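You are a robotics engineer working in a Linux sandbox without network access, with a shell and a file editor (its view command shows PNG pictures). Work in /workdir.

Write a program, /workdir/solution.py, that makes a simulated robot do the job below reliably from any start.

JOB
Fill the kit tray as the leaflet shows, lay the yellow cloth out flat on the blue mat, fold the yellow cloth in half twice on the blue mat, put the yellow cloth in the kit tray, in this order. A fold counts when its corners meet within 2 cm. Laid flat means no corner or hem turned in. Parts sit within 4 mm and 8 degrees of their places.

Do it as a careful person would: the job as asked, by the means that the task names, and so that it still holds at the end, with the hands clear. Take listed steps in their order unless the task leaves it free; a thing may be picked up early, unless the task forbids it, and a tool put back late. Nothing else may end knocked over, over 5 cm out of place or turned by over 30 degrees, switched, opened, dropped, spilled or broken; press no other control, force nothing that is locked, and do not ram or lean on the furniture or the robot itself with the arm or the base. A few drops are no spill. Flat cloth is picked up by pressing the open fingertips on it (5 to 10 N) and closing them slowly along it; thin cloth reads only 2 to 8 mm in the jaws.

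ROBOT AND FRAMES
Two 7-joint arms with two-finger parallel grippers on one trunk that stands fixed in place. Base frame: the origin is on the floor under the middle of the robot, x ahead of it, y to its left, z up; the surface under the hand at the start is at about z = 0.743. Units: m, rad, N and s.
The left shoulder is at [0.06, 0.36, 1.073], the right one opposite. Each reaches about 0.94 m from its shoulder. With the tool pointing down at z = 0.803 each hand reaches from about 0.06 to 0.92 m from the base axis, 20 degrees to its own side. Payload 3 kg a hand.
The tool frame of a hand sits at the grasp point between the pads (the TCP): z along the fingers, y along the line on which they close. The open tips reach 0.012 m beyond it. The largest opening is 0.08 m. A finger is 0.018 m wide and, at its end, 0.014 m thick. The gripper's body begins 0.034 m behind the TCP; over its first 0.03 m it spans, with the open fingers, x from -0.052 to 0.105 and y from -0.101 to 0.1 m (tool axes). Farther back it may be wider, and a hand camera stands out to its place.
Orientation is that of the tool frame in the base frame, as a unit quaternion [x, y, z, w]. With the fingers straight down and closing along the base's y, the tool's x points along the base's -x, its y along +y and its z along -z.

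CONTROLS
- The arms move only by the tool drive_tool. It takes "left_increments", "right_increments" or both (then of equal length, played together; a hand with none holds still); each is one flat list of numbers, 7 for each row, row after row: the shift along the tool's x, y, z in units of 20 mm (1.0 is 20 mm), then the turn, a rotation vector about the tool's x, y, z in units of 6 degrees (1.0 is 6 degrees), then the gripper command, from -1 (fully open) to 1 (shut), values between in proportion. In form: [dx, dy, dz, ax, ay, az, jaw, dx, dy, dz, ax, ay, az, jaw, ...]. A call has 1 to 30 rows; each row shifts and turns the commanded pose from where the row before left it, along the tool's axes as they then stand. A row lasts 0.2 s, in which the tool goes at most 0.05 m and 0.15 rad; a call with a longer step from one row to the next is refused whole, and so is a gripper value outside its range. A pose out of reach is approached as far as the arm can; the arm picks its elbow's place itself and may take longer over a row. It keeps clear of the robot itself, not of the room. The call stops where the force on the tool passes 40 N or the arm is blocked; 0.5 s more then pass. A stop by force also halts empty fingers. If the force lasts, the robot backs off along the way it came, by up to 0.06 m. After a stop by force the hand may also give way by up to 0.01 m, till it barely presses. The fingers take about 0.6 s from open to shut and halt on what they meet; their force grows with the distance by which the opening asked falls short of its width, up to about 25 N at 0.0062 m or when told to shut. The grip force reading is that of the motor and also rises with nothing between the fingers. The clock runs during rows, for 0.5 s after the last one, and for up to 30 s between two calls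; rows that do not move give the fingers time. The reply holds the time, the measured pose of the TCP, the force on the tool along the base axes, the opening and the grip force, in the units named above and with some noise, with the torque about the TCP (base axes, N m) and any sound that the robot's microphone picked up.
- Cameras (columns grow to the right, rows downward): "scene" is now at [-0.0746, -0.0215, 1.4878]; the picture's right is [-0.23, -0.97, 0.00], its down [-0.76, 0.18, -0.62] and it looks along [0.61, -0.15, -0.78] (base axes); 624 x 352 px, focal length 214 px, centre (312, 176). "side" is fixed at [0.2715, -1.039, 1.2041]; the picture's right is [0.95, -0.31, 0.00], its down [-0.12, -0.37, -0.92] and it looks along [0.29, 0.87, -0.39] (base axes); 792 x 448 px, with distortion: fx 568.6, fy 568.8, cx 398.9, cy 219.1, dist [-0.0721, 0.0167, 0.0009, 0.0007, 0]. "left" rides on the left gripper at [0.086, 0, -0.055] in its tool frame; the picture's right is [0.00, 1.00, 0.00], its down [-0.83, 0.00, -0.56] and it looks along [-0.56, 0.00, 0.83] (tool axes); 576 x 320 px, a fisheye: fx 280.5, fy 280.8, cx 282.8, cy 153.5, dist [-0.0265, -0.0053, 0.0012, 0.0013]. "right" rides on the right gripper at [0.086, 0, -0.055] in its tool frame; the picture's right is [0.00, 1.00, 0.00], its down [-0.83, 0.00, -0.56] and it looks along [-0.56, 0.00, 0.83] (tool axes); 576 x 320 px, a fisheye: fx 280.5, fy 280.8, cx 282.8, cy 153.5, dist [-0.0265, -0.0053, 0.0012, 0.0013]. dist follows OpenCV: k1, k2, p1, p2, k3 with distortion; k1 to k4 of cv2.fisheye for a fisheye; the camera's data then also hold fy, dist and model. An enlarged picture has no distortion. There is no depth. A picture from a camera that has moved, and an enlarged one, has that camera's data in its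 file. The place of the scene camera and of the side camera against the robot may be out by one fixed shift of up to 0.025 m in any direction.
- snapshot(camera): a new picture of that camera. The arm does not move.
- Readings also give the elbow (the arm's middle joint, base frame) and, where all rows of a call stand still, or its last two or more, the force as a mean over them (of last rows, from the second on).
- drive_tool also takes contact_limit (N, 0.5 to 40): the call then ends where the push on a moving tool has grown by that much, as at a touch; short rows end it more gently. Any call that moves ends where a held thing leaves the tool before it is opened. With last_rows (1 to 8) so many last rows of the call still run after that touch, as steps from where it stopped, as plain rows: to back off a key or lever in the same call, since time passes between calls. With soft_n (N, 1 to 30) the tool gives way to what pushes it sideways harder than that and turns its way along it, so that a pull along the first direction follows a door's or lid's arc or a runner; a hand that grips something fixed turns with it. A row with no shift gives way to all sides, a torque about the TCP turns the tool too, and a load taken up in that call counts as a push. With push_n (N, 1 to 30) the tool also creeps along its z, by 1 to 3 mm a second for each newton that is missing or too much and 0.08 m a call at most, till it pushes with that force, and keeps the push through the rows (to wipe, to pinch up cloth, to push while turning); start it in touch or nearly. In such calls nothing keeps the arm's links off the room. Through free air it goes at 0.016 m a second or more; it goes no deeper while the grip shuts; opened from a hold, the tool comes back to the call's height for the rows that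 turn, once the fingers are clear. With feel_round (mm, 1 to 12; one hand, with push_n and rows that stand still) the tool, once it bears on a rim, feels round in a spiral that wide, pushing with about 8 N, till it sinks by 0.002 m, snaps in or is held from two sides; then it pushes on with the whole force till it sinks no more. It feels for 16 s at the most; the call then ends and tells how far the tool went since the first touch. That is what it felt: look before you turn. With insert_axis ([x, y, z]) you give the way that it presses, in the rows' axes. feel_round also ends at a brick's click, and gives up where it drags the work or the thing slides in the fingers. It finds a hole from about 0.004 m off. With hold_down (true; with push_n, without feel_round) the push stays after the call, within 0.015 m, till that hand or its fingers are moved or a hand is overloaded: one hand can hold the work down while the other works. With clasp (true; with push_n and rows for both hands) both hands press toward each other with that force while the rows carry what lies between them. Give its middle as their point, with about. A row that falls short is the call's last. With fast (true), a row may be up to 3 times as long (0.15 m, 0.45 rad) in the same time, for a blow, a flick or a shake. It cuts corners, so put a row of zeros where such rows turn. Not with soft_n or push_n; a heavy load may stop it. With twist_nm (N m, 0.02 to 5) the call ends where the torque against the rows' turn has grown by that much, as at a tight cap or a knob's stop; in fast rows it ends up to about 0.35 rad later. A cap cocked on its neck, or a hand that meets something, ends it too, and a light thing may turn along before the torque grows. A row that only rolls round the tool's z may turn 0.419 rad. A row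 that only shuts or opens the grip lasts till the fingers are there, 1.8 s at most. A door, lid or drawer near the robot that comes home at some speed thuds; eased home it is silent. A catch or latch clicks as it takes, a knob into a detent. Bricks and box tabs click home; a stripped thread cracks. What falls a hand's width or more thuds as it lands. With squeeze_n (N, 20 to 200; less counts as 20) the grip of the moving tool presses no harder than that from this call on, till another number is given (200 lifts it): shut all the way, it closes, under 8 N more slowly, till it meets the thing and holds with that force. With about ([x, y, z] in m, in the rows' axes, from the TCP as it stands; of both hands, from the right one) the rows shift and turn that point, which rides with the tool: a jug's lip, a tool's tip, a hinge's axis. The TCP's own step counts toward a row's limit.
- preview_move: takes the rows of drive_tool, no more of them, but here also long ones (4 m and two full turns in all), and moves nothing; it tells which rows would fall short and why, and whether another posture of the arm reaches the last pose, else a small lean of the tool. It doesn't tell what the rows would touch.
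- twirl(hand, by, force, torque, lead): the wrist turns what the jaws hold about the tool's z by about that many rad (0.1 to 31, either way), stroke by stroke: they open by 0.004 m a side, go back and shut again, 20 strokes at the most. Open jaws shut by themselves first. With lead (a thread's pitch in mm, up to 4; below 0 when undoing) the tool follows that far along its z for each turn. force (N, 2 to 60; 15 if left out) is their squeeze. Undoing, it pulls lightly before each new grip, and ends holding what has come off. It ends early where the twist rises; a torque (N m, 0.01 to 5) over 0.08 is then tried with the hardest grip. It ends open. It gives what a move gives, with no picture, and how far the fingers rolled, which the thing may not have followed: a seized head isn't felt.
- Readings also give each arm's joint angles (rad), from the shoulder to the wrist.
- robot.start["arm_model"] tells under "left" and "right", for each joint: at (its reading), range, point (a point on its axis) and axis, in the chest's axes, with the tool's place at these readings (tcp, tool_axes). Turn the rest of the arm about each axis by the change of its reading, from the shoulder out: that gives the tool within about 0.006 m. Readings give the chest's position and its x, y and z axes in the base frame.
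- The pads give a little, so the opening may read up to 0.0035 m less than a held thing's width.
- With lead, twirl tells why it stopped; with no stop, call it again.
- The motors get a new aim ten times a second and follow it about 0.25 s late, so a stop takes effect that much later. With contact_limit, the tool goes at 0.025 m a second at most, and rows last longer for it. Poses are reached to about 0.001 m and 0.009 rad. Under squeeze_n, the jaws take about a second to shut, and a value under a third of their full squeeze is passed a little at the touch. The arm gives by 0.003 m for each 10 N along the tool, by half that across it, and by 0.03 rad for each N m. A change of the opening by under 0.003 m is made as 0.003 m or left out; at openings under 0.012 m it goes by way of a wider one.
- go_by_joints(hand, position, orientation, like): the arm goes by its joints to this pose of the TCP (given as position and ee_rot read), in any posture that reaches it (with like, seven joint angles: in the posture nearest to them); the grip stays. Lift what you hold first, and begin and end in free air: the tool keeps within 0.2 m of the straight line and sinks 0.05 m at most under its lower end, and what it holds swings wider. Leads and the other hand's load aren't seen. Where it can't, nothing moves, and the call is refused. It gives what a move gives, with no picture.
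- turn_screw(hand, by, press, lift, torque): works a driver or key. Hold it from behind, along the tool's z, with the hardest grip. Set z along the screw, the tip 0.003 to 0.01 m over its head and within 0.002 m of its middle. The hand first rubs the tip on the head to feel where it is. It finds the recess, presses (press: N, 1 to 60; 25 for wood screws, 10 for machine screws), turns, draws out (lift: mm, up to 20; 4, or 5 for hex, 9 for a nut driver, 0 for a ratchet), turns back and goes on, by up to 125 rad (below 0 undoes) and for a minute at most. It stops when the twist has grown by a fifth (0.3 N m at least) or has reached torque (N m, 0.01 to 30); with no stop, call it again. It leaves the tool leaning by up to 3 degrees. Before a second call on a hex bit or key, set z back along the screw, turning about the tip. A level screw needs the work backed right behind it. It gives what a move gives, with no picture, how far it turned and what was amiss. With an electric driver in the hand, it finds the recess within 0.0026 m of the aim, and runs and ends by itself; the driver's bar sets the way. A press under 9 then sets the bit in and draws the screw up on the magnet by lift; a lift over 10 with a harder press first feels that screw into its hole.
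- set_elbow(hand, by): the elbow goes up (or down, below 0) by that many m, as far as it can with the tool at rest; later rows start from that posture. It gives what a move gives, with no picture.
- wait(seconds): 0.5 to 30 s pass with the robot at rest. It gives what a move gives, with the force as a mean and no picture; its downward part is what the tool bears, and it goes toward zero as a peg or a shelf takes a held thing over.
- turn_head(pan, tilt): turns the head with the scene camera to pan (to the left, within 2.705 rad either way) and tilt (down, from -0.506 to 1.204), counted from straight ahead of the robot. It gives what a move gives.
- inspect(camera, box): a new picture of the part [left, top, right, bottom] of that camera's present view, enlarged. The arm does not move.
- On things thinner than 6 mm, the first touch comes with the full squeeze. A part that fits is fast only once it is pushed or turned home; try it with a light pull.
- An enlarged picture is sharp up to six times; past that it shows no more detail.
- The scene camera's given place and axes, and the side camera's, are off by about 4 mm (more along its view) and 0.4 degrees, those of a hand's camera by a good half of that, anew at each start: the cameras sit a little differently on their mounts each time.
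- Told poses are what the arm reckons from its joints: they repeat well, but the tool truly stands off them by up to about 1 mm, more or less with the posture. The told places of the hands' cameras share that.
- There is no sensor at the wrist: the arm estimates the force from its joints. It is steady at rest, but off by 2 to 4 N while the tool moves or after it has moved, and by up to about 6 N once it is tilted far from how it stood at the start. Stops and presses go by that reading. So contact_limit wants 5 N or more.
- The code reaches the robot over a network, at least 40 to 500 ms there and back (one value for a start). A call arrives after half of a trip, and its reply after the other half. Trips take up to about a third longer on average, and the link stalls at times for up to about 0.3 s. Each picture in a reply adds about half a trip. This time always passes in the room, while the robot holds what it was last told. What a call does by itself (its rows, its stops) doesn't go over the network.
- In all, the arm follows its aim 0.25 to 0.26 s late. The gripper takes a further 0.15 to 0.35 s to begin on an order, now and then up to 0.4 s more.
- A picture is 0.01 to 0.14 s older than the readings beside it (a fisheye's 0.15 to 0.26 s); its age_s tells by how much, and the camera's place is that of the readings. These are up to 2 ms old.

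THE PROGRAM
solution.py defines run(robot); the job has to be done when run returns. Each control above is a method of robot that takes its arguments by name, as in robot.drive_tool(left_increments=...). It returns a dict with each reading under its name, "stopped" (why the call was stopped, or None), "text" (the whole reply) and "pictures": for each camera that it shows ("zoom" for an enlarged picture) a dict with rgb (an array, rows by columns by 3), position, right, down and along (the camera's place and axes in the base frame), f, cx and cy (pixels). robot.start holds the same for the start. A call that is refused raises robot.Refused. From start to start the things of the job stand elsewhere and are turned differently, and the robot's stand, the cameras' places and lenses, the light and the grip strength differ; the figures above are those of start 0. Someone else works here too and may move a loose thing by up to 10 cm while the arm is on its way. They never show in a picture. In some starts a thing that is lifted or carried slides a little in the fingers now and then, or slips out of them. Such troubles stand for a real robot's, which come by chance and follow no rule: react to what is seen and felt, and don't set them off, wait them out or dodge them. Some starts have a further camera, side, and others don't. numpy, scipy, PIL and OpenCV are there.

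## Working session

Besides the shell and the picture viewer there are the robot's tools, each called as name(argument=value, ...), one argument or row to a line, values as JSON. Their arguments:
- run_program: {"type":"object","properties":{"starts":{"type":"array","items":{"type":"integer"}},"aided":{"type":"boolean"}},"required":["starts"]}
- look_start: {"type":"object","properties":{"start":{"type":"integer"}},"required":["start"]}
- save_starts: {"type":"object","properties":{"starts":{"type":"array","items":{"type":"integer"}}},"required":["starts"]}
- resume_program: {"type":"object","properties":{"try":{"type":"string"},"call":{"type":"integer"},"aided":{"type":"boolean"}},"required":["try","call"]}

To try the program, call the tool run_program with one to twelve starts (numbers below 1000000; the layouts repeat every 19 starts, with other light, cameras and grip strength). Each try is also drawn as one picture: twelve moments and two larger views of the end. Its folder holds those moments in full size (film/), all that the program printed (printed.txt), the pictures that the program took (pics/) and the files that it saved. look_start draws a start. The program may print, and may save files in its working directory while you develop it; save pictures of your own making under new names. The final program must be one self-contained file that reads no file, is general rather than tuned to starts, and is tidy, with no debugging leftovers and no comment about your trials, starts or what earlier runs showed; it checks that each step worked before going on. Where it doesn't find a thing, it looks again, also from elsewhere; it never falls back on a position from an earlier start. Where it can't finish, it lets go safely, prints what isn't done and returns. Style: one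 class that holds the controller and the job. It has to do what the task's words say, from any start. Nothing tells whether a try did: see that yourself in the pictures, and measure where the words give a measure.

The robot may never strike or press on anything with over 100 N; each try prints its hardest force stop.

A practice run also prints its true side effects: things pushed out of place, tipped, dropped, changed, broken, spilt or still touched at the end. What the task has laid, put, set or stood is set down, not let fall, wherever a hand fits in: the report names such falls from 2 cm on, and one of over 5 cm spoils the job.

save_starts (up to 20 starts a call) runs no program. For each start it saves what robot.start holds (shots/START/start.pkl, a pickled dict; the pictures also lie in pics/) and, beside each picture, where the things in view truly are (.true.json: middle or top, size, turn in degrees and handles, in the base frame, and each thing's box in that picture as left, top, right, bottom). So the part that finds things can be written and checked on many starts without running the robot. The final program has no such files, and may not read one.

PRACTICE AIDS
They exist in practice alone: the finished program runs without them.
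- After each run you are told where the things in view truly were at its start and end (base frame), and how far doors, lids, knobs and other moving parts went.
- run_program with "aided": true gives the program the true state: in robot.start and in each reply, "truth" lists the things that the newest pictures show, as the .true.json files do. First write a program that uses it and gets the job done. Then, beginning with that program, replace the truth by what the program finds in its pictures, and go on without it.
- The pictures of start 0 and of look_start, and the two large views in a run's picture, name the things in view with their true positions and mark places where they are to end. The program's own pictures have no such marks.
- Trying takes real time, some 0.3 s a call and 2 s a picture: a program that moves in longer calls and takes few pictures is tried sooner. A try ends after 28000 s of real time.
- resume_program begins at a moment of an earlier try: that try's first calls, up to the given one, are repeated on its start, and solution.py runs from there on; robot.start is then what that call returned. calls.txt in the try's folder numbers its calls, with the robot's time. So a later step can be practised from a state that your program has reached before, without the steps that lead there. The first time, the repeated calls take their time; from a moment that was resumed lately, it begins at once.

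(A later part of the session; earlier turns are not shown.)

View /workdir/dev/m.png

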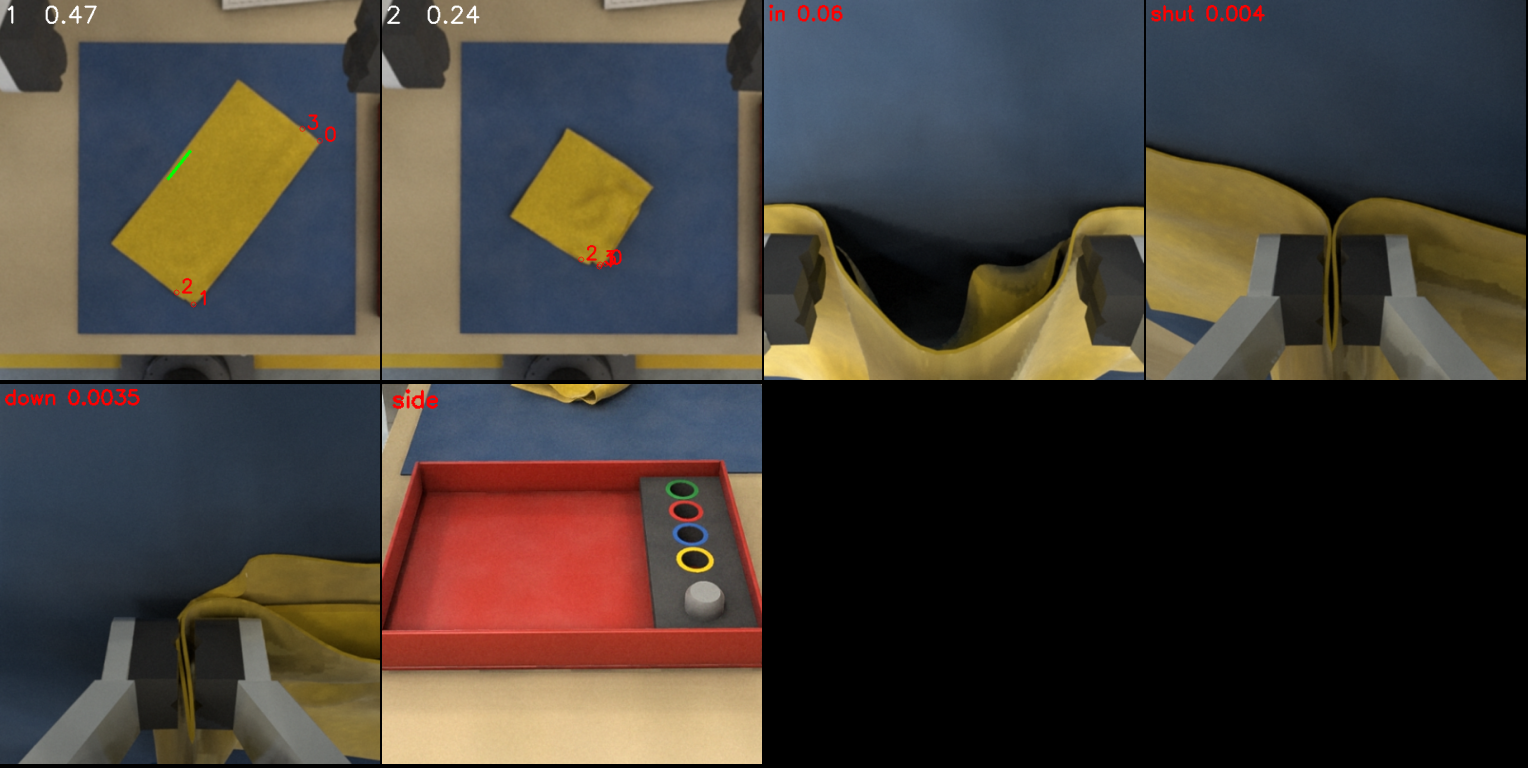

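```bash
cd /workdir; wc -l dev/job.py dev/cloth.py dev/top.py; cat dev/cloth.py
```

```text
  659 dev/job.py
  613 dev/cloth.py
   41 dev/top.py
 1313 total

    # ------------------------------------------------------------------ seeing the cloth

    def outline(self, picture, centre):
        """The cloth's outline as points 2 mm apart, anticlockwise; None where no cloth is seen."""
        grid = self.grid(centre, 0.38, 0.001)
        mask = np.uint8(self.plan(picture, grid, CLOTH_TOP, self.tint(picture['rgb'], 'yellow')) > 0.5)
        mask = cv2.morphologyEx(cv2.morphologyEx(mask, cv2.MORPH_CLOSE, np.ones((3, 3))), cv2.MORPH_OPEN, np.ones((3, 3)))
        contours = cv2.findContours(mask, cv2.RETR_EXTERNAL, cv2.CHAIN_APPROX_NONE)[0]
        cells = max(contours, key=cv2.contourArea)[:, 0] if contours else None
        if cells is None or cv2.contourArea(cells) < 3000:
            return None
        points = grid[cells[:, 1], cells[:, 0]]
        points = sum(np.roll(points, k, axis=0) for k in range(-2, 3)) / 5
        points = np.vstack([points, points[:1]])
        run = np.r_[0, np.cumsum(np.linalg.norm(np.diff(points, axis=0), axis=1))]
        points = np.stack([np.interp(np.arange(0, run[-1], 0.002), run, column) for column in points.T], 1)
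        return points if cv2.contourArea(np.float32(points), True) > 0 else points[::-1]

    def see_cloth(self, hand='right', offset=(0.0, 0.02)):
        spot = self.mat + offset
        return self.outline(self.overview(hand, spot, CLOTH_BOX, 0.52), spot)

    def bend(self, outline, span=12):
        """For each point of the outline: the way into the cloth, and how sharply it turns outward there."""
        ahead, back = (self.unit(np.roll(outline, k, axis=0) - outline) for k in (-span, span))
        inward = self.unit(ahead - back) @ np.array([[0, 1], [-1, 0]])
        return inward, np.sum(inward * ahead, axis=1)

    def tip(self, outline, standing_out):
        """The index of the outline's point that best joins standing out with being sharp."""
        return int(np.argmax(standing_out + 0.04 * self.bend(outline)[1]))

    def corners(self, outline, turn=0):
        """The indices of the points that stand out most to the near right, far right, far left and near left."""
        turn = self.nearest(cv2.minAreaRect(np.float32(outline))[2], turn, 90)
        return [int(np.argmax(outline @ self.heading(turn + angle))) for angle in (-135, -45, 45, 135)]

    def square(self, outline, turn=0):
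        """Where the edges meet at the four corners, and by how much the cloth falls short of each."""
        points, missing = [], []
        for i in self.corners(outline, turn):
            lines = [cv2.fitLine(np.float32(np.roll(outline, -i, axis=0)[part]), cv2.DIST_L1, 0, 1e-5, 1e-3).ravel()
                     for part in (np.s_[18:48], np.s_[-48:-18])]
            ways = np.stack([lines[0][:2], -lines[1][:2]], 1)
            if abs(np.linalg.det(ways)) < 0.5:
                points.append(outline[i])
                missing.append(0.03)
                continue
            point = lines[0][2:] + lines[0][:2] * np.linalg.solve(ways, lines[1][2:] - lines[0][2:])[0]
            out = self.unit(point - outline.mean(axis=0))
            points.append(point)
            missing.append(point @ out - (outline @ out).max())
        return np.array(points), np.array(missing)

    @staticmethod
    def sides(points):
        """The lengths of the right, far, left and near side."""
        return np.linalg.norm(np.roll(points, -1, axis=0) - points, axis=1)

    @staticmethod
    def share(outline):
        """The outline's area as a share of the flat cloth's."""
        return cv2.contourArea(np.float32(outline)) / SIDE ** 2

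    def find_cloth(self, expected=None):
        """The outline, seen from above where it is expected, or else from above the mat and the rest of the table."""
        offsets = [(0, 0.02), (0.08, 0.3), (-0.1, 0.3), (0, -0.3), (0.1, 0.45)]
        for offset in offsets if expected is None else [expected - self.mat, *offsets]:
            for _ in range(2):
                hand = 'left' if offset[1] > 0.17 else 'right'
                self.use(hand)
                outline = self.see_cloth(hand, offset)
                if outline is None:
                    break
                middle = outline.mean(axis=0) - self.mat
                if np.abs(middle - offset).max() < 0.13:
                    return outline
                offset = np.clip(middle, [-0.15, -0.35], [0.12, 0.45])
        raise LookupError('the cloth is not to be seen')

    # ------------------------------------------------------------------ handling the cloth

    @staticmethod
    def farthest(hand, y, z):
        """The greatest x that the hand reaches with its fingers down."""
        radius = np.sqrt(0.719 ** 2 - (z - 0.863) ** 2) + 0.07
        return SHOULDER[hand][0] + np.sqrt(max(radius ** 2 - (y - SHOULDER[hand][1]) ** 2, 0))

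    def clear(self, hand, spots):
        """For each spot, whether the hand can pinch there: within its reach, on the table and off the tray."""
        return ((np.linalg.norm(spots - SHOULDER[hand], axis=-1) < 0.78) & (spots[..., 0] > self.mat[0] - 0.215)
                & ((np.abs(spots - self.tray) - np.array(TRAY_SIDES) / 2).max(axis=-1) > 0.06))

    def holds_cloth(self, *hands):
        return all(self.opening[hand] == 0 and 0.0008 < self.width(hand) < 0.014 for hand in hands)

    def pair(self, middle, apart, z, direction=90):
        """A leg for both hands side by side; direction is the way from the right one to the left one."""
        half = self.heading(direction) * apart / 2
        reversed_ = self.heading(self.aim['right'][1][0]) @ (self.aim['left'][0] - self.aim['right'][0])[:2] < 0
        return {'left': dict(at=[*middle + half, z], yaw=direction - 180, roll=0),
                'right': dict(at=[*middle - half, z], yaw=direction - 180 * reversed_, roll=0)}

    def across(self, right, left, *jaws):
        """Grips for both hands at these spots, with the jaws closing across the line between them."""
        direction = self.nearest(self.angle(left - right), 90, 360)
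        return {'left': (left, direction - 180, jaws[-1]), 'right': (right, direction - 180 * (direction > 150), jaws[0])}

    def apart(self):
        return float(np.linalg.norm(self.aim['left'][0] - self.aim['right'][0]))

    def touch(self, grips, high=(0, 0)):
        """Brings the fingertips down to just above the cloth.

        grips gives each hand its spot, yaw and opening; the hands roll by as many degrees as high is long,
        lifting the finger that stands toward it.
        """
        def leg(rise, least=0.0):
            return {hand: dict(at=[*spot + max(least - half, 0) * self.unit(spot - middle),
                                   TOUCH - MAT + self.floor(spot) + rise],
                               yaw=yaw, pitch=0, roll=self.heading(yaw + 90) @ high, jaws=jaws)
                    for hand, (spot, yaw, jaws) in grips.items()}

        spots = np.array([grip[0] for grip in grips.values()])
        middle, half = spots.mean(axis=0), np.linalg.norm(spots[0] - spots[-1]) / 2
        for hand, wish in leg(0.15, 0.15).items():
            if abs(self.state[hand + '_joint angles'][2]) > 0.65:
                self.travel(hand, wish)
        return self.move({hand: self.raised(hand, 0.84) for hand in grips}, leg(0.13, 0.15), leg(0.04),
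                         dict(leg(0.012), step=0.015), dict(leg(0.0025), step=0.004), step=0.05)

    def clench(self, hands, shift=(0, 0)):
        """Takes the load off the fingertips, shuts them on the ridge between them and tells whether they hold it."""
        self.move({hand: dict(at=self.aim[hand][0] + [0, 0, 0.001]) for hand in hands},
                  {hand: dict(jaws=0.0) for hand in hands},
                  {hand: dict(at=self.aim[hand][0] + [*shift, 0.001]) for hand in hands}, rest=3)
        jammed = [hand for hand in hands if self.width(hand) > 0.006]
        if jammed:
            print('jam', [self.width(hand) for hand in hands])
            self.move({hand: dict(jaws=self.width(hand) + 0.004) for hand in jammed})
            self.move({hand: dict(jaws=0.0) for hand in jammed})
        return self.holds_cloth(*hands)

    def pinch(self, grips, left_open=0.014):
        """Presses the open fingertips on the cloth, closes them slowly along it and lifts the ridge a little."""
        if not self.touch(grips):
            return False
        for force in (9, 6):
            if self.move({**{hand: dict(jaws=self.width(hand)) for hand in grips}, 'rows': 1},
                         {**{hand: {} for hand in grips}, 'rows': 4},
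                         {**{hand: dict(jaws=left_open) for hand in grips}, 'rows': 5}, rest=3, push_n=force):
                break
        self.clench(grips)
        self.move({hand: self.raised(hand, TOUCH + 0.03) for hand in grips}, step=0.015)
        return self.holds_cloth(*grips)

    def bite(self, grips, inward, force=7, lean=1.2):
        """Holds the cloth down with one finger at each spot and pushes its edge up against that one with the other.

        The hand follows the closing jaws so that the holding finger stays put, and all layers rise together.
        """
        def leg(rows, behind, opening):
            return {**{hand: dict(at=[*spot - behind / 2 * inward, self.aim[hand][0][2]], jaws=opening)
                       for hand, (spot, _, _) in grips.items()}, 'rows': rows}

        jaws, last = grips['right'][2], 0.014
        if not self.touch({hand: (spot - inward * jaws / 2, yaw, jaws) for hand, (spot, yaw, _) in grips.items()},
                          lean * inward):
            return False
        for force in (force, 4, 4):
            rows = int((jaws - last) / 0.0033)
            each = (jaws - last) / max(rows, 1)
            if rows < 2 or self.move(leg(1, jaws, jaws), leg(4, jaws, jaws), leg(1, jaws, jaws - each),
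                                     leg(rows - 1, last + each, last), leg(1, last, last), rest=2, push_n=force):
                break
            jaws = min(self.width(hand) for hand in grips)
        return self.clench(grips, 0.005 * inward)

    def land(self, hands, forward, layers, jaws=0.05):
        """Opens the jaws and strokes the upright edge forward and down with the rear finger of each hand."""
        spots = {hand: self.aim[hand][0][:2] for hand in hands}

        def leg(ahead, rise, **opening):
            return {hand: dict(at=[*spot + ahead * forward, TOUCH + layers * LAYER + rise], **opening)
                    for hand, spot in spots.items()}

        self.move(leg(0, 0.003), dict(leg(0, 0.003, jaws=jaws), rows=1), dict(leg(0, 0.003), rows=3), leg(0.005, 0),
                  *[leg(jaws / 2 + ahead, rise) for ahead, rise in STROKE], step=0.005)
        self.move({**{hand: {} for hand in spots}, 'rows': 6}, push_n=5)
        self.move({hand: self.raised(hand, 0.9) for hand in spots}, step=0.03)

    def pinch_edge(self, hand, outline, i, inset, yaw=None):
        """Pinches the cloth at a point of its outline; where that takes nothing, farther in."""
        inward = self.bend(outline)[0][i]
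        yaw = self.nearest(self.angle(inward) + 90, EASY_YAW[hand] if yaw is None else yaw)
        return any(self.pinch({hand: (outline[i] + (inset + deeper) * inward, yaw, PLEAT + deeper)})
                   for deeper in (0, 0.016, 0.03))

    def release(self, *hands, jaws=0.04):
        self.move({hand: dict(jaws=jaws) for hand in hands}, rest=1)
        self.move({hand: self.raised(hand, 0.85) for hand in hands}, step=0.025)

    def put_down(self):
        """Lowers what the hands hold onto the mat, opens them and takes them apart."""
        holding = [hand for hand in HANDS if self.holds_cloth(hand)]
        if len(holding) == 1 and self.aim[holding[0]][0][2] > 0.83:
            self.use(holding[0])
            self.move({holding[0]: dict(at=[*self.mat + [-0.03, -0.02], 0.95])},
                      {holding[0]: dict(at=[*self.mat + [-0.03, 0.13], 0.82])})
        low = {hand: dict(at=[*self.aim[hand][0][:2], 0.775]) for hand in holding if self.aim[hand][0][2] > 0.776}
        if low:
            self.move(low, step=0.02, contact_limit=12)
        if holding or min(self.aim[hand][0][2] for hand in HANDS) < 0.84:
            self.release(*HANDS)
        self.part()

    def part(self):
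        """Takes hands that stand close together up and away from each other."""
        for _ in range(3):
            if self.apart() > 0.25:
                return
            away = 0.07 * self.unit(self.aim['left'][0] - self.aim['right'][0])
            if self.move({hand: self.raised(hand, 0.83) for hand in HANDS},
                         {hand: dict(at=np.add(self.raised(hand, 0.87)['at'], sign * away), pitch=0)
                          for hand, sign in zip(HANDS, (1, -1))}, step=0.05):
                return
            for hand, side in zip(HANDS, (1, -1)):
                self.call('set_elbow', hand=hand, by=0.3)
                self.move({hand: dict(at=self.aim[hand][0] + [0, 0.04 * side, 0.01])})

    def swing(self, legs):
        """Swings the hanging cloth out behind the hands and lays it down after them, so that nothing tucks under."""
        if not self.move(legs[0], step=0.05, rest=3):
            return False
        self.move(*[dict(leg, rows=1) for leg in legs[1:]], fast=True)
        for hand in legs[0]:
            if abs(self.state[hand + '_joint angles'][2]) > 0.8:
                self.call('set_elbow', hand=hand, by=0.3)
        return self.holds_cloth(*legs[0])

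    def trail(self):
        """Lets the cloth hang from the left hand and lays it out at full length, to the left."""
        self.use('left')
        y = max(self.mat[1] - 0.15, -0.17)
        x = np.clip(self.mat[0] - 0.03, 0.46, self.farthest('left', y, TOUCH + TRAIL[0][1]))
        self.move({'left': self.raised('left', 0.95)}, step=0.05)
        return self.swing([{'left': dict(at=[x, y + along, TOUCH + rise], yaw=-90)} for along, rise in TRAIL])

    def lay(self, end, apart, length, direction=90, way=1):
        """Lays down what hangs by this length between the hands, so that they arrive at the end."""
        forward = way * self.heading(direction - 90)
        return self.swing([self.pair(end - back * length * forward, apart, TOUCH + max(rise * length, 0.009), direction)
                           for back, rise in SWING])

    def spread(self, end, widest, length=0.29, way=1):
        """Lets the cloth hang between both hands, as taut as it gets up to the widest, and lays it down along x."""
        top = TOUCH + length
        far = min(self.farthest('left', end[1] + widest / 2, top), self.farthest('right', end[1] - widest / 2, top))
        end = np.array([min(end[0], far + 0.03 if way > 0 else far - length), end[1]])
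        start, apart = end - [way * SWING[0][0] * length, 0], min(self.apart(), widest)
        left = self.aim['left'][0][:2]
        direction = self.nearest(self.angle(left - self.aim['right'][0][:2]), 90, 360)
< truncated lines 269-361 >
...st]
            length, bow = np.linalg.norm(edge[-1]), np.abs(edge @ self.heading(self.angle(edge[-1]) + 90)).max()
            if 0.22 < length < 0.33 and bow < 0.035:
                scores[side] = min(length, 0.28) - 0.5 * bow + 0.02 * self.hem_in_reach(outline, side) - 0.01 * (side == 1)
        print('hems', {k: round(float(v), 3) for k, v in scores.items()})
        return max(scores, key=scores.get) if scores and self.share(outline) > 0.57 else None

    def spin(self, outline, side):
        """Presses on the middle of the cloth and slides it round on the mat till that side is the near one."""
        turn = -self.angle(self.hem_grips(outline, side)[1])
        self.use('right')
        if self.touch({'right': (outline.mean(axis=0), 30 - turn / 2, 0.08)}):
            middle = self.mat + [np.interp(self.mat[0], [0.46, 0.66], [0.03, -0.01]), 0.01]
            self.move({'right': {}, 'rows': 4},
                      {'right': dict(at=[*middle, self.aim['right'][0][2]], yaw=30 + turn / 2)}, step=0.01, push_n=5)
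        self.move({'right': self.raised('right', 0.83)})

    def turn_over(self, outline, side):
        """Lifts the cloth by a hem and spreads it again; where the hands cannot take that hem, it is brought round."""
        if self.hem_in_reach(outline, side) and self.bite(*self.hem_grips(outline, side)):
            self.lay_out(min(self.apart() + 0.015, 0.25))
        else:
            self.put_down()
            self.spin(outline, side)

    def unroll(self, outline, k):
        """Pushes a corner that lies turned in on top up and over with a fingertip, and presses it down."""
        points, missing = self.square(outline)
        out, flap = self.unit(points[k] - points.mean(axis=0)), max(missing[k], 0.022)
        hand = HANDS[k < 2]
        self.use(hand)
        yaw = self.nearest(self.angle(out), EASY_YAW[hand])
        if self.touch({hand: (points[k] - (2 * flap + 0.03) * out, yaw, 0.0)}):
            self.move(*[{hand: dict(at=[*points[k] - (inside * flap + 0.009) * out, TOUCH + rise * flap])}
                        for inside, rise in UNROLL], step=0.004)
            self.move({hand: {}, 'rows': 5}, push_n=6)
        self.move({hand: self.raised(hand, 0.83)})

    def smooth(self, outline, side):
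        """Presses on the two far or near corners and draws them outward and apart."""
        right, left = self.square(outline)[0][[1, 2] if side > 0 else [0, 3]]
        direction, inset = self.angle(left - right), 0.02
        along, out = self.heading(direction), self.heading(direction - 90 * side)
        if self.touch(self.across(right + inset * (along - out), left - inset * (along + out), 0.0)):
            middle, z, wide = (left + right) / 2, self.aim['left'][0][2], SIDE - inset - 0.004
            self.move({'left': {}, 'right': {}, 'rows': 5}, self.pair(middle, (self.apart() + wide) / 2, z, direction),
                      self.pair(middle, wide, z, direction), step=0.005, push_n=6)
        self.move({hand: self.raised(hand, 0.83) for hand in HANDS})

    def on_mat(self, outline):
        return bool(np.all(np.abs(outline - self.mat) < np.array(MAT_SIDES) / 2))

    def flatness(self, outline):
        """The least of the cloth's sides and diagonals, as a share of what it should be; 0 if a part is turned in."""
        points = outline[self.corners(outline)]
        missing = self.square(outline)[1]
        diagonals = np.linalg.norm(points[:2] - points[2:], axis=1)
        print('missing', np.round(missing * 1000), 'sides', np.round(self.sides(points) * 1000), np.round(diagonals * 1000))
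        if not self.on_mat(outline) or self.share(outline) < 0.89 or missing.max() >= 0.01:
            return 0.0
        return min(self.sides(points).min(), diagonals.min() / np.sqrt(2)) / SIDE

    def lay_flat(self):
        """Works on the cloth till it lies flat on the mat, and gives its outline."""
        tried, turns = set(), 0
        for _ in range(60):
            outline = self.find_cloth()
            flatness, (points, missing) = self.flatness(outline), self.square(outline)
            nearly = self.on_mat(outline) and self.share(outline) > 0.85 and self.sides(points).min() > 0.266
            to_do = [('corner', k) for k in range(4) if missing[k] >= 0.01]
            if len([k for _, k in to_do if k in (1, 2)]) == 0:
                to_do += [('hem', -1), ('hem', 1)]
            to_do = [step for step in to_do if nearly and step not in tried]
            if flatness > (0.945 if to_do else 0.92):
                return outline
            if to_do:
                tried.add(to_do[0])
                (self.unroll if to_do[0][0] == 'corner' else self.smooth)(outline, to_do[0][1])
                continue
            tried.clear()
            side = self.best_hem(outline)
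            if side is not None and turns < (8 if self.share(outline) > 0.78 else 4):
                turns += 1
                self.turn_over(outline, side)
            elif self.clear('left', outline).mean() > 0.25:
                turns = 0
                self.unfold(outline)
            else:
                self.fetch(outline)
            self.put_down()
        raise LookupError('the cloth could not be laid flat')

    # ------------------------------------------------------------------ folding and stowing

    def is_folded(self, outline, folds):
        """Whether the outline is that of the cloth after so many folds with corners that meet."""
        width, length = sorted(cv2.minAreaRect(np.float32(outline))[1])
        full = self.share(outline) * SIDE ** 2 / (width * length)
        print('folded', folds, round(width, 4), round(length, 4), round(full, 3), np.round(self.square(outline)[1] * 1000), np.round(self.sides(self.square(outline)[0]) * 1000))
        return 0.135 < width < 0.162 and full > 0.88 and (0.275 < length < 0.312 if folds == 1 else length < 0.165)

    def leaning(self, hand, angle, forward):
        """The roll that leans the hand's wrist forward by the angle."""
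        return -angle * np.sign(self.heading(self.aim[hand][1][0] + 90) @ forward)

    def drape(self, hands, end, forward, turn, path=DRAPE):
        """Lifts the cloth by its fold till it hangs free, turns it, and draws it down so that it trails behind.

        On the way down the wrists lean forward as far as they can, so that the lowest layer does not fold on itself.
        """
        start = {hand: (self.aim[hand][0][:2], self.aim[hand][1][0]) for hand in hands}
        middle = np.mean([spot for spot, _ in start.values()], axis=0)

        def leg(place, rise, lean=0.0, share=1.0):
            return {hand: dict(at=[*place + np.linalg.norm(spot - middle) * self.heading(self.angle(spot - middle) + share * turn),
                                   TOUCH + rise], yaw=yaw + share * turn, roll=self.leaning(hand, lean, forward))
                    for hand, (spot, yaw) in start.items()}

        first, top = end - path[0][0] * forward, path[0][1]
        self.move(*[leg(middle + share * (first - middle), top, 0, share) for share in np.linspace(0, 1, 4)], step=0.03, rest=2)
        self.debug('up')
        if not self.holds_cloth(*hands):
            return False
        for angle in (25, 19, 12, 0):
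            legs = [leg(end - back * forward, rise, lean * angle) for back, rise, lean in path[1:]]
            if len(hands) == 1 or self.in_reach(*legs):
                break
        print('DBG lean', angle)
        if not self.move(*legs, step=0.03) and not self.state['stopped']:
            self.move(legs[-1], step=0.02)
        self.debug('down')
        return self.holds_cloth(*hands)

    def first_fold(self, outline):
        """Pinches the flat cloth along its middle line with both hands, so that its halves come to hang face to face."""
        near_right, far_right, far_left, near_left = self.square(outline)[0]
        right, left = (near_right + far_right) / 2, (near_left + far_left) / 2
        along, forward = self.unit(left - right), self.heading(STRIP_TURN + 90)
        if self.pinch(self.across(right + EDGE * along, left - EDGE * along, 0.05), 0.018):
            end = np.array([np.clip(self.mat[0], 0.5, 0.62), self.mat[1] + 0.01 + 0.02 * (self.mat[0] < 0.53)]) + 0.05 * forward
            if self.drape(HANDS, end, forward, STRIP_TURN + 180 - self.angle(along)):
                self.land(HANDS, forward, 2)

    def arch_height(self, foot, across):
        """How high the opening is that the right hand's camera sees in the hem at the foot, and how wide."""
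        picture = self.picture('right', ARCH_BOX)
        sideways, up = np.meshgrid(np.arange(-45, 46) / 1000, np.arange(-15, 61) / 1000)
        points = np.dstack([foot + sideways[..., None] * across, MAT + up])
        rgb = cv2.remap(picture['rgb'], np.float32(self.project(picture, points)) - 0.5, None, cv2.INTER_LINEAR)
        hem = up[np.argmax(rgb[..., 0] > 1.5 * rgb[..., 2] + 12, axis=0), 0]
        hem -= (hem[:8].mean() + hem[-8:].mean()) / 2
        return hem.max(), (hem > hem.max() / 2).sum() / 1000

    def pinch_spine(self, edge, along):
        """Pinches both layers of the strip at its closed side with the left hand, and gives the spot or None."""
        for inset in (0.008, 0.003, 0.006):
            spot = edge - inset * along
            if self.pinch({'left': (spot, self.angle(along) - 180, 0.05)}, 0.018) and self.width('left') >= TWO_LAYERS:
                return spot
            self.move({'left': dict(at=[*spot, TOUCH + 0.004])}, step=0.015)
            self.release('left')
        return None

    def second_fold(self, outline):
        """Does the same across the strip. A pinch takes both layers only at the closed side, so the left hand
        draws that away till they rise as one steep arch, and the right hand takes the arch at the open side."""
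        near_right, far_right, far_left, near_left = self.square(outline, STRIP_TURN)[0]
        forward = self.unit(far_right + far_left - near_right - near_left)
        direction = self.angle(forward) + 90
        along = self.heading(direction)
        spot = (near_left + far_left) / 2

        def place(back, rise, ahead=0.0, **more):
            return dict(at=[*spot - back * along + ahead * forward, TOUCH + rise], **more)

        self.travel('right', place(0.25, 0.17, yaw=direction, pitch=15, jaws=0.06))
        spot = self.pinch_spine(spot, along)
        if spot is None:
            return
        self.move({'left': place(0, 0.04, pitch=14), 'right': place(0.173, 0.06, yaw=direction, pitch=15, roll=0)})
        for draw in (0.01, 0.007, 0.007, 0.008, 0.01, 0.012):
            spot = spot + draw * along
            self.move({'left': place(0, 0.04), 'right': place(0.173, 0.06)}, step=0.006, rest=2)
            height, width = self.arch_height(spot - 0.14 * along, forward)
            print('arch', height, width)
            if height > 0.022 or height > 0.015 and width < 0.018:
                break
        if height < 0.011 or not self.move({'right': place(0.127, 0.055, pitch=14)},
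                                           dict({'right': place(0.127, 0.007)}, step=0.01), step=0.02, rest=1):
            return
        self.debug('in')
        self.move({'right': dict(jaws=0.02), 'rows': 7},
                  {'right': place(0.127, 0.011, -0.004, jaws=0.012, roll=self.leaning('right', -18, forward)), 'rows': 4}, rest=1)
        self.clench(['right'])
        self.debug('shut')
        self.move({'left': place(0, 0.08), 'right': place(0.129, 0.076, roll=0)}, step=0.015)
        end = np.array([np.clip(self.mat[0] + 0.03, 0.53, 0.62), max(self.mat[1], -0.13)])
        if self.holds_cloth(*HANDS) and self.drape(HANDS, end, forward, 0):
            self.move({hand: dict(roll=self.leaning(hand, -12, forward)) for hand in HANDS})
            self.move({hand: dict(jaws=0.03) for hand in HANDS}, {hand: dict(roll=0) for hand in HANDS})
            self.release(*HANDS, jaws=0.03)

    def take_ridge(self, spot, yaw):
        """Shuts the right hand, just above the mat, on the folded edge that stands up there; tells whether it has all layers."""
        def leg(rise, **more):
            return {'right': dict(at=[*spot, TOUCH + rise], **more)}

        if self.move(leg(0.1, yaw=yaw, pitch=0, roll=0, jaws=0.05), leg(0.045), dict(leg(0.006), step=0.01), step=0.05, rest=1):
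            self.debug('in')
            self.move({'right': dict(jaws=0.012), 'rows': 7}, rest=1)
            if self.clench(['right']) and self.width('right') >= FOUR_LAYERS:
                return True
        self.release('right')
        return False

    def stow(self, outline):
        """Takes the folded cloth by its closed edge and draws it over the rim into the tray."""
        self.find_tray()
        far_right, far_left = self.square(outline, STRIP_TURN)[0][1:3]
        yaw = self.angle(far_left - far_right)
        inward, forward = self.heading(yaw + 90), self.heading(self.tray_turn - 90)
        edge = (far_right + far_left) / 2
        if not (self.take_ridge(edge + 0.011 * inward, yaw)
                or self.bite({'right': (edge + NIP * inward, yaw, NIP + 0.014)}, inward, 5, 4)):
            return
        self.debug('shut')
        self.move({'right': dict(self.raised('right', TOUCH + 0.008), roll=0)}, step=0.004)
        end = self.tray + CLOTH_PLACE * self.heading(self.tray_turn) + 0.04 * forward
        if self.drape(['right'], end, forward, self.tray_turn - yaw, OVER_RIM):
            self.move({'right': dict(jaws=0.05)}, {'right': dict(at=[*end + 0.007 * forward, TOUCH + 0.008])}, step=0.005)
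            self.move({'right': self.raised('right', 0.85)}, step=0.02)

    def in_tray(self, points):
        """The points' offsets from the middle of the tray's free part, ahead and to the left."""
        axes = np.stack([self.heading(self.tray_turn), self.heading(self.tray_turn + 90)], 1)
        return (points - self.tray) @ axes - [CLOTH_PLACE, 0]

    def fold_and_stow(self, outline):
        """Takes the flat cloth through both folds into the tray; a step that left it as it was is tried again."""
        steps, done = (self.first_fold, self.second_fold, self.stow), 0
        for _ in range(6):
            steps[done](outline)
            self.put_down()
            if done == 2:
                self.use('right')
                self.find_tray()
            outline = self.find_cloth(self.tray + [CLOTH_PLACE, 0] if done == 2 else None)
            if done == 2 and np.abs(self.in_tray(outline)).max() < FREE + 0.004:
                return self.is_folded(outline, 3)
            if self.on_mat(outline) and done < 2 and self.is_folded(outline, done + 1):
                done += 1
            elif not (done and self.on_mat(outline) and self.is_folded(outline, done)):
                break
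        return False

    def pack_cloth(self):
        if not any(self.fold_and_stow(self.lay_flat()) for _ in range(8)):
            raise LookupError('the cloth did not stay folded')
```

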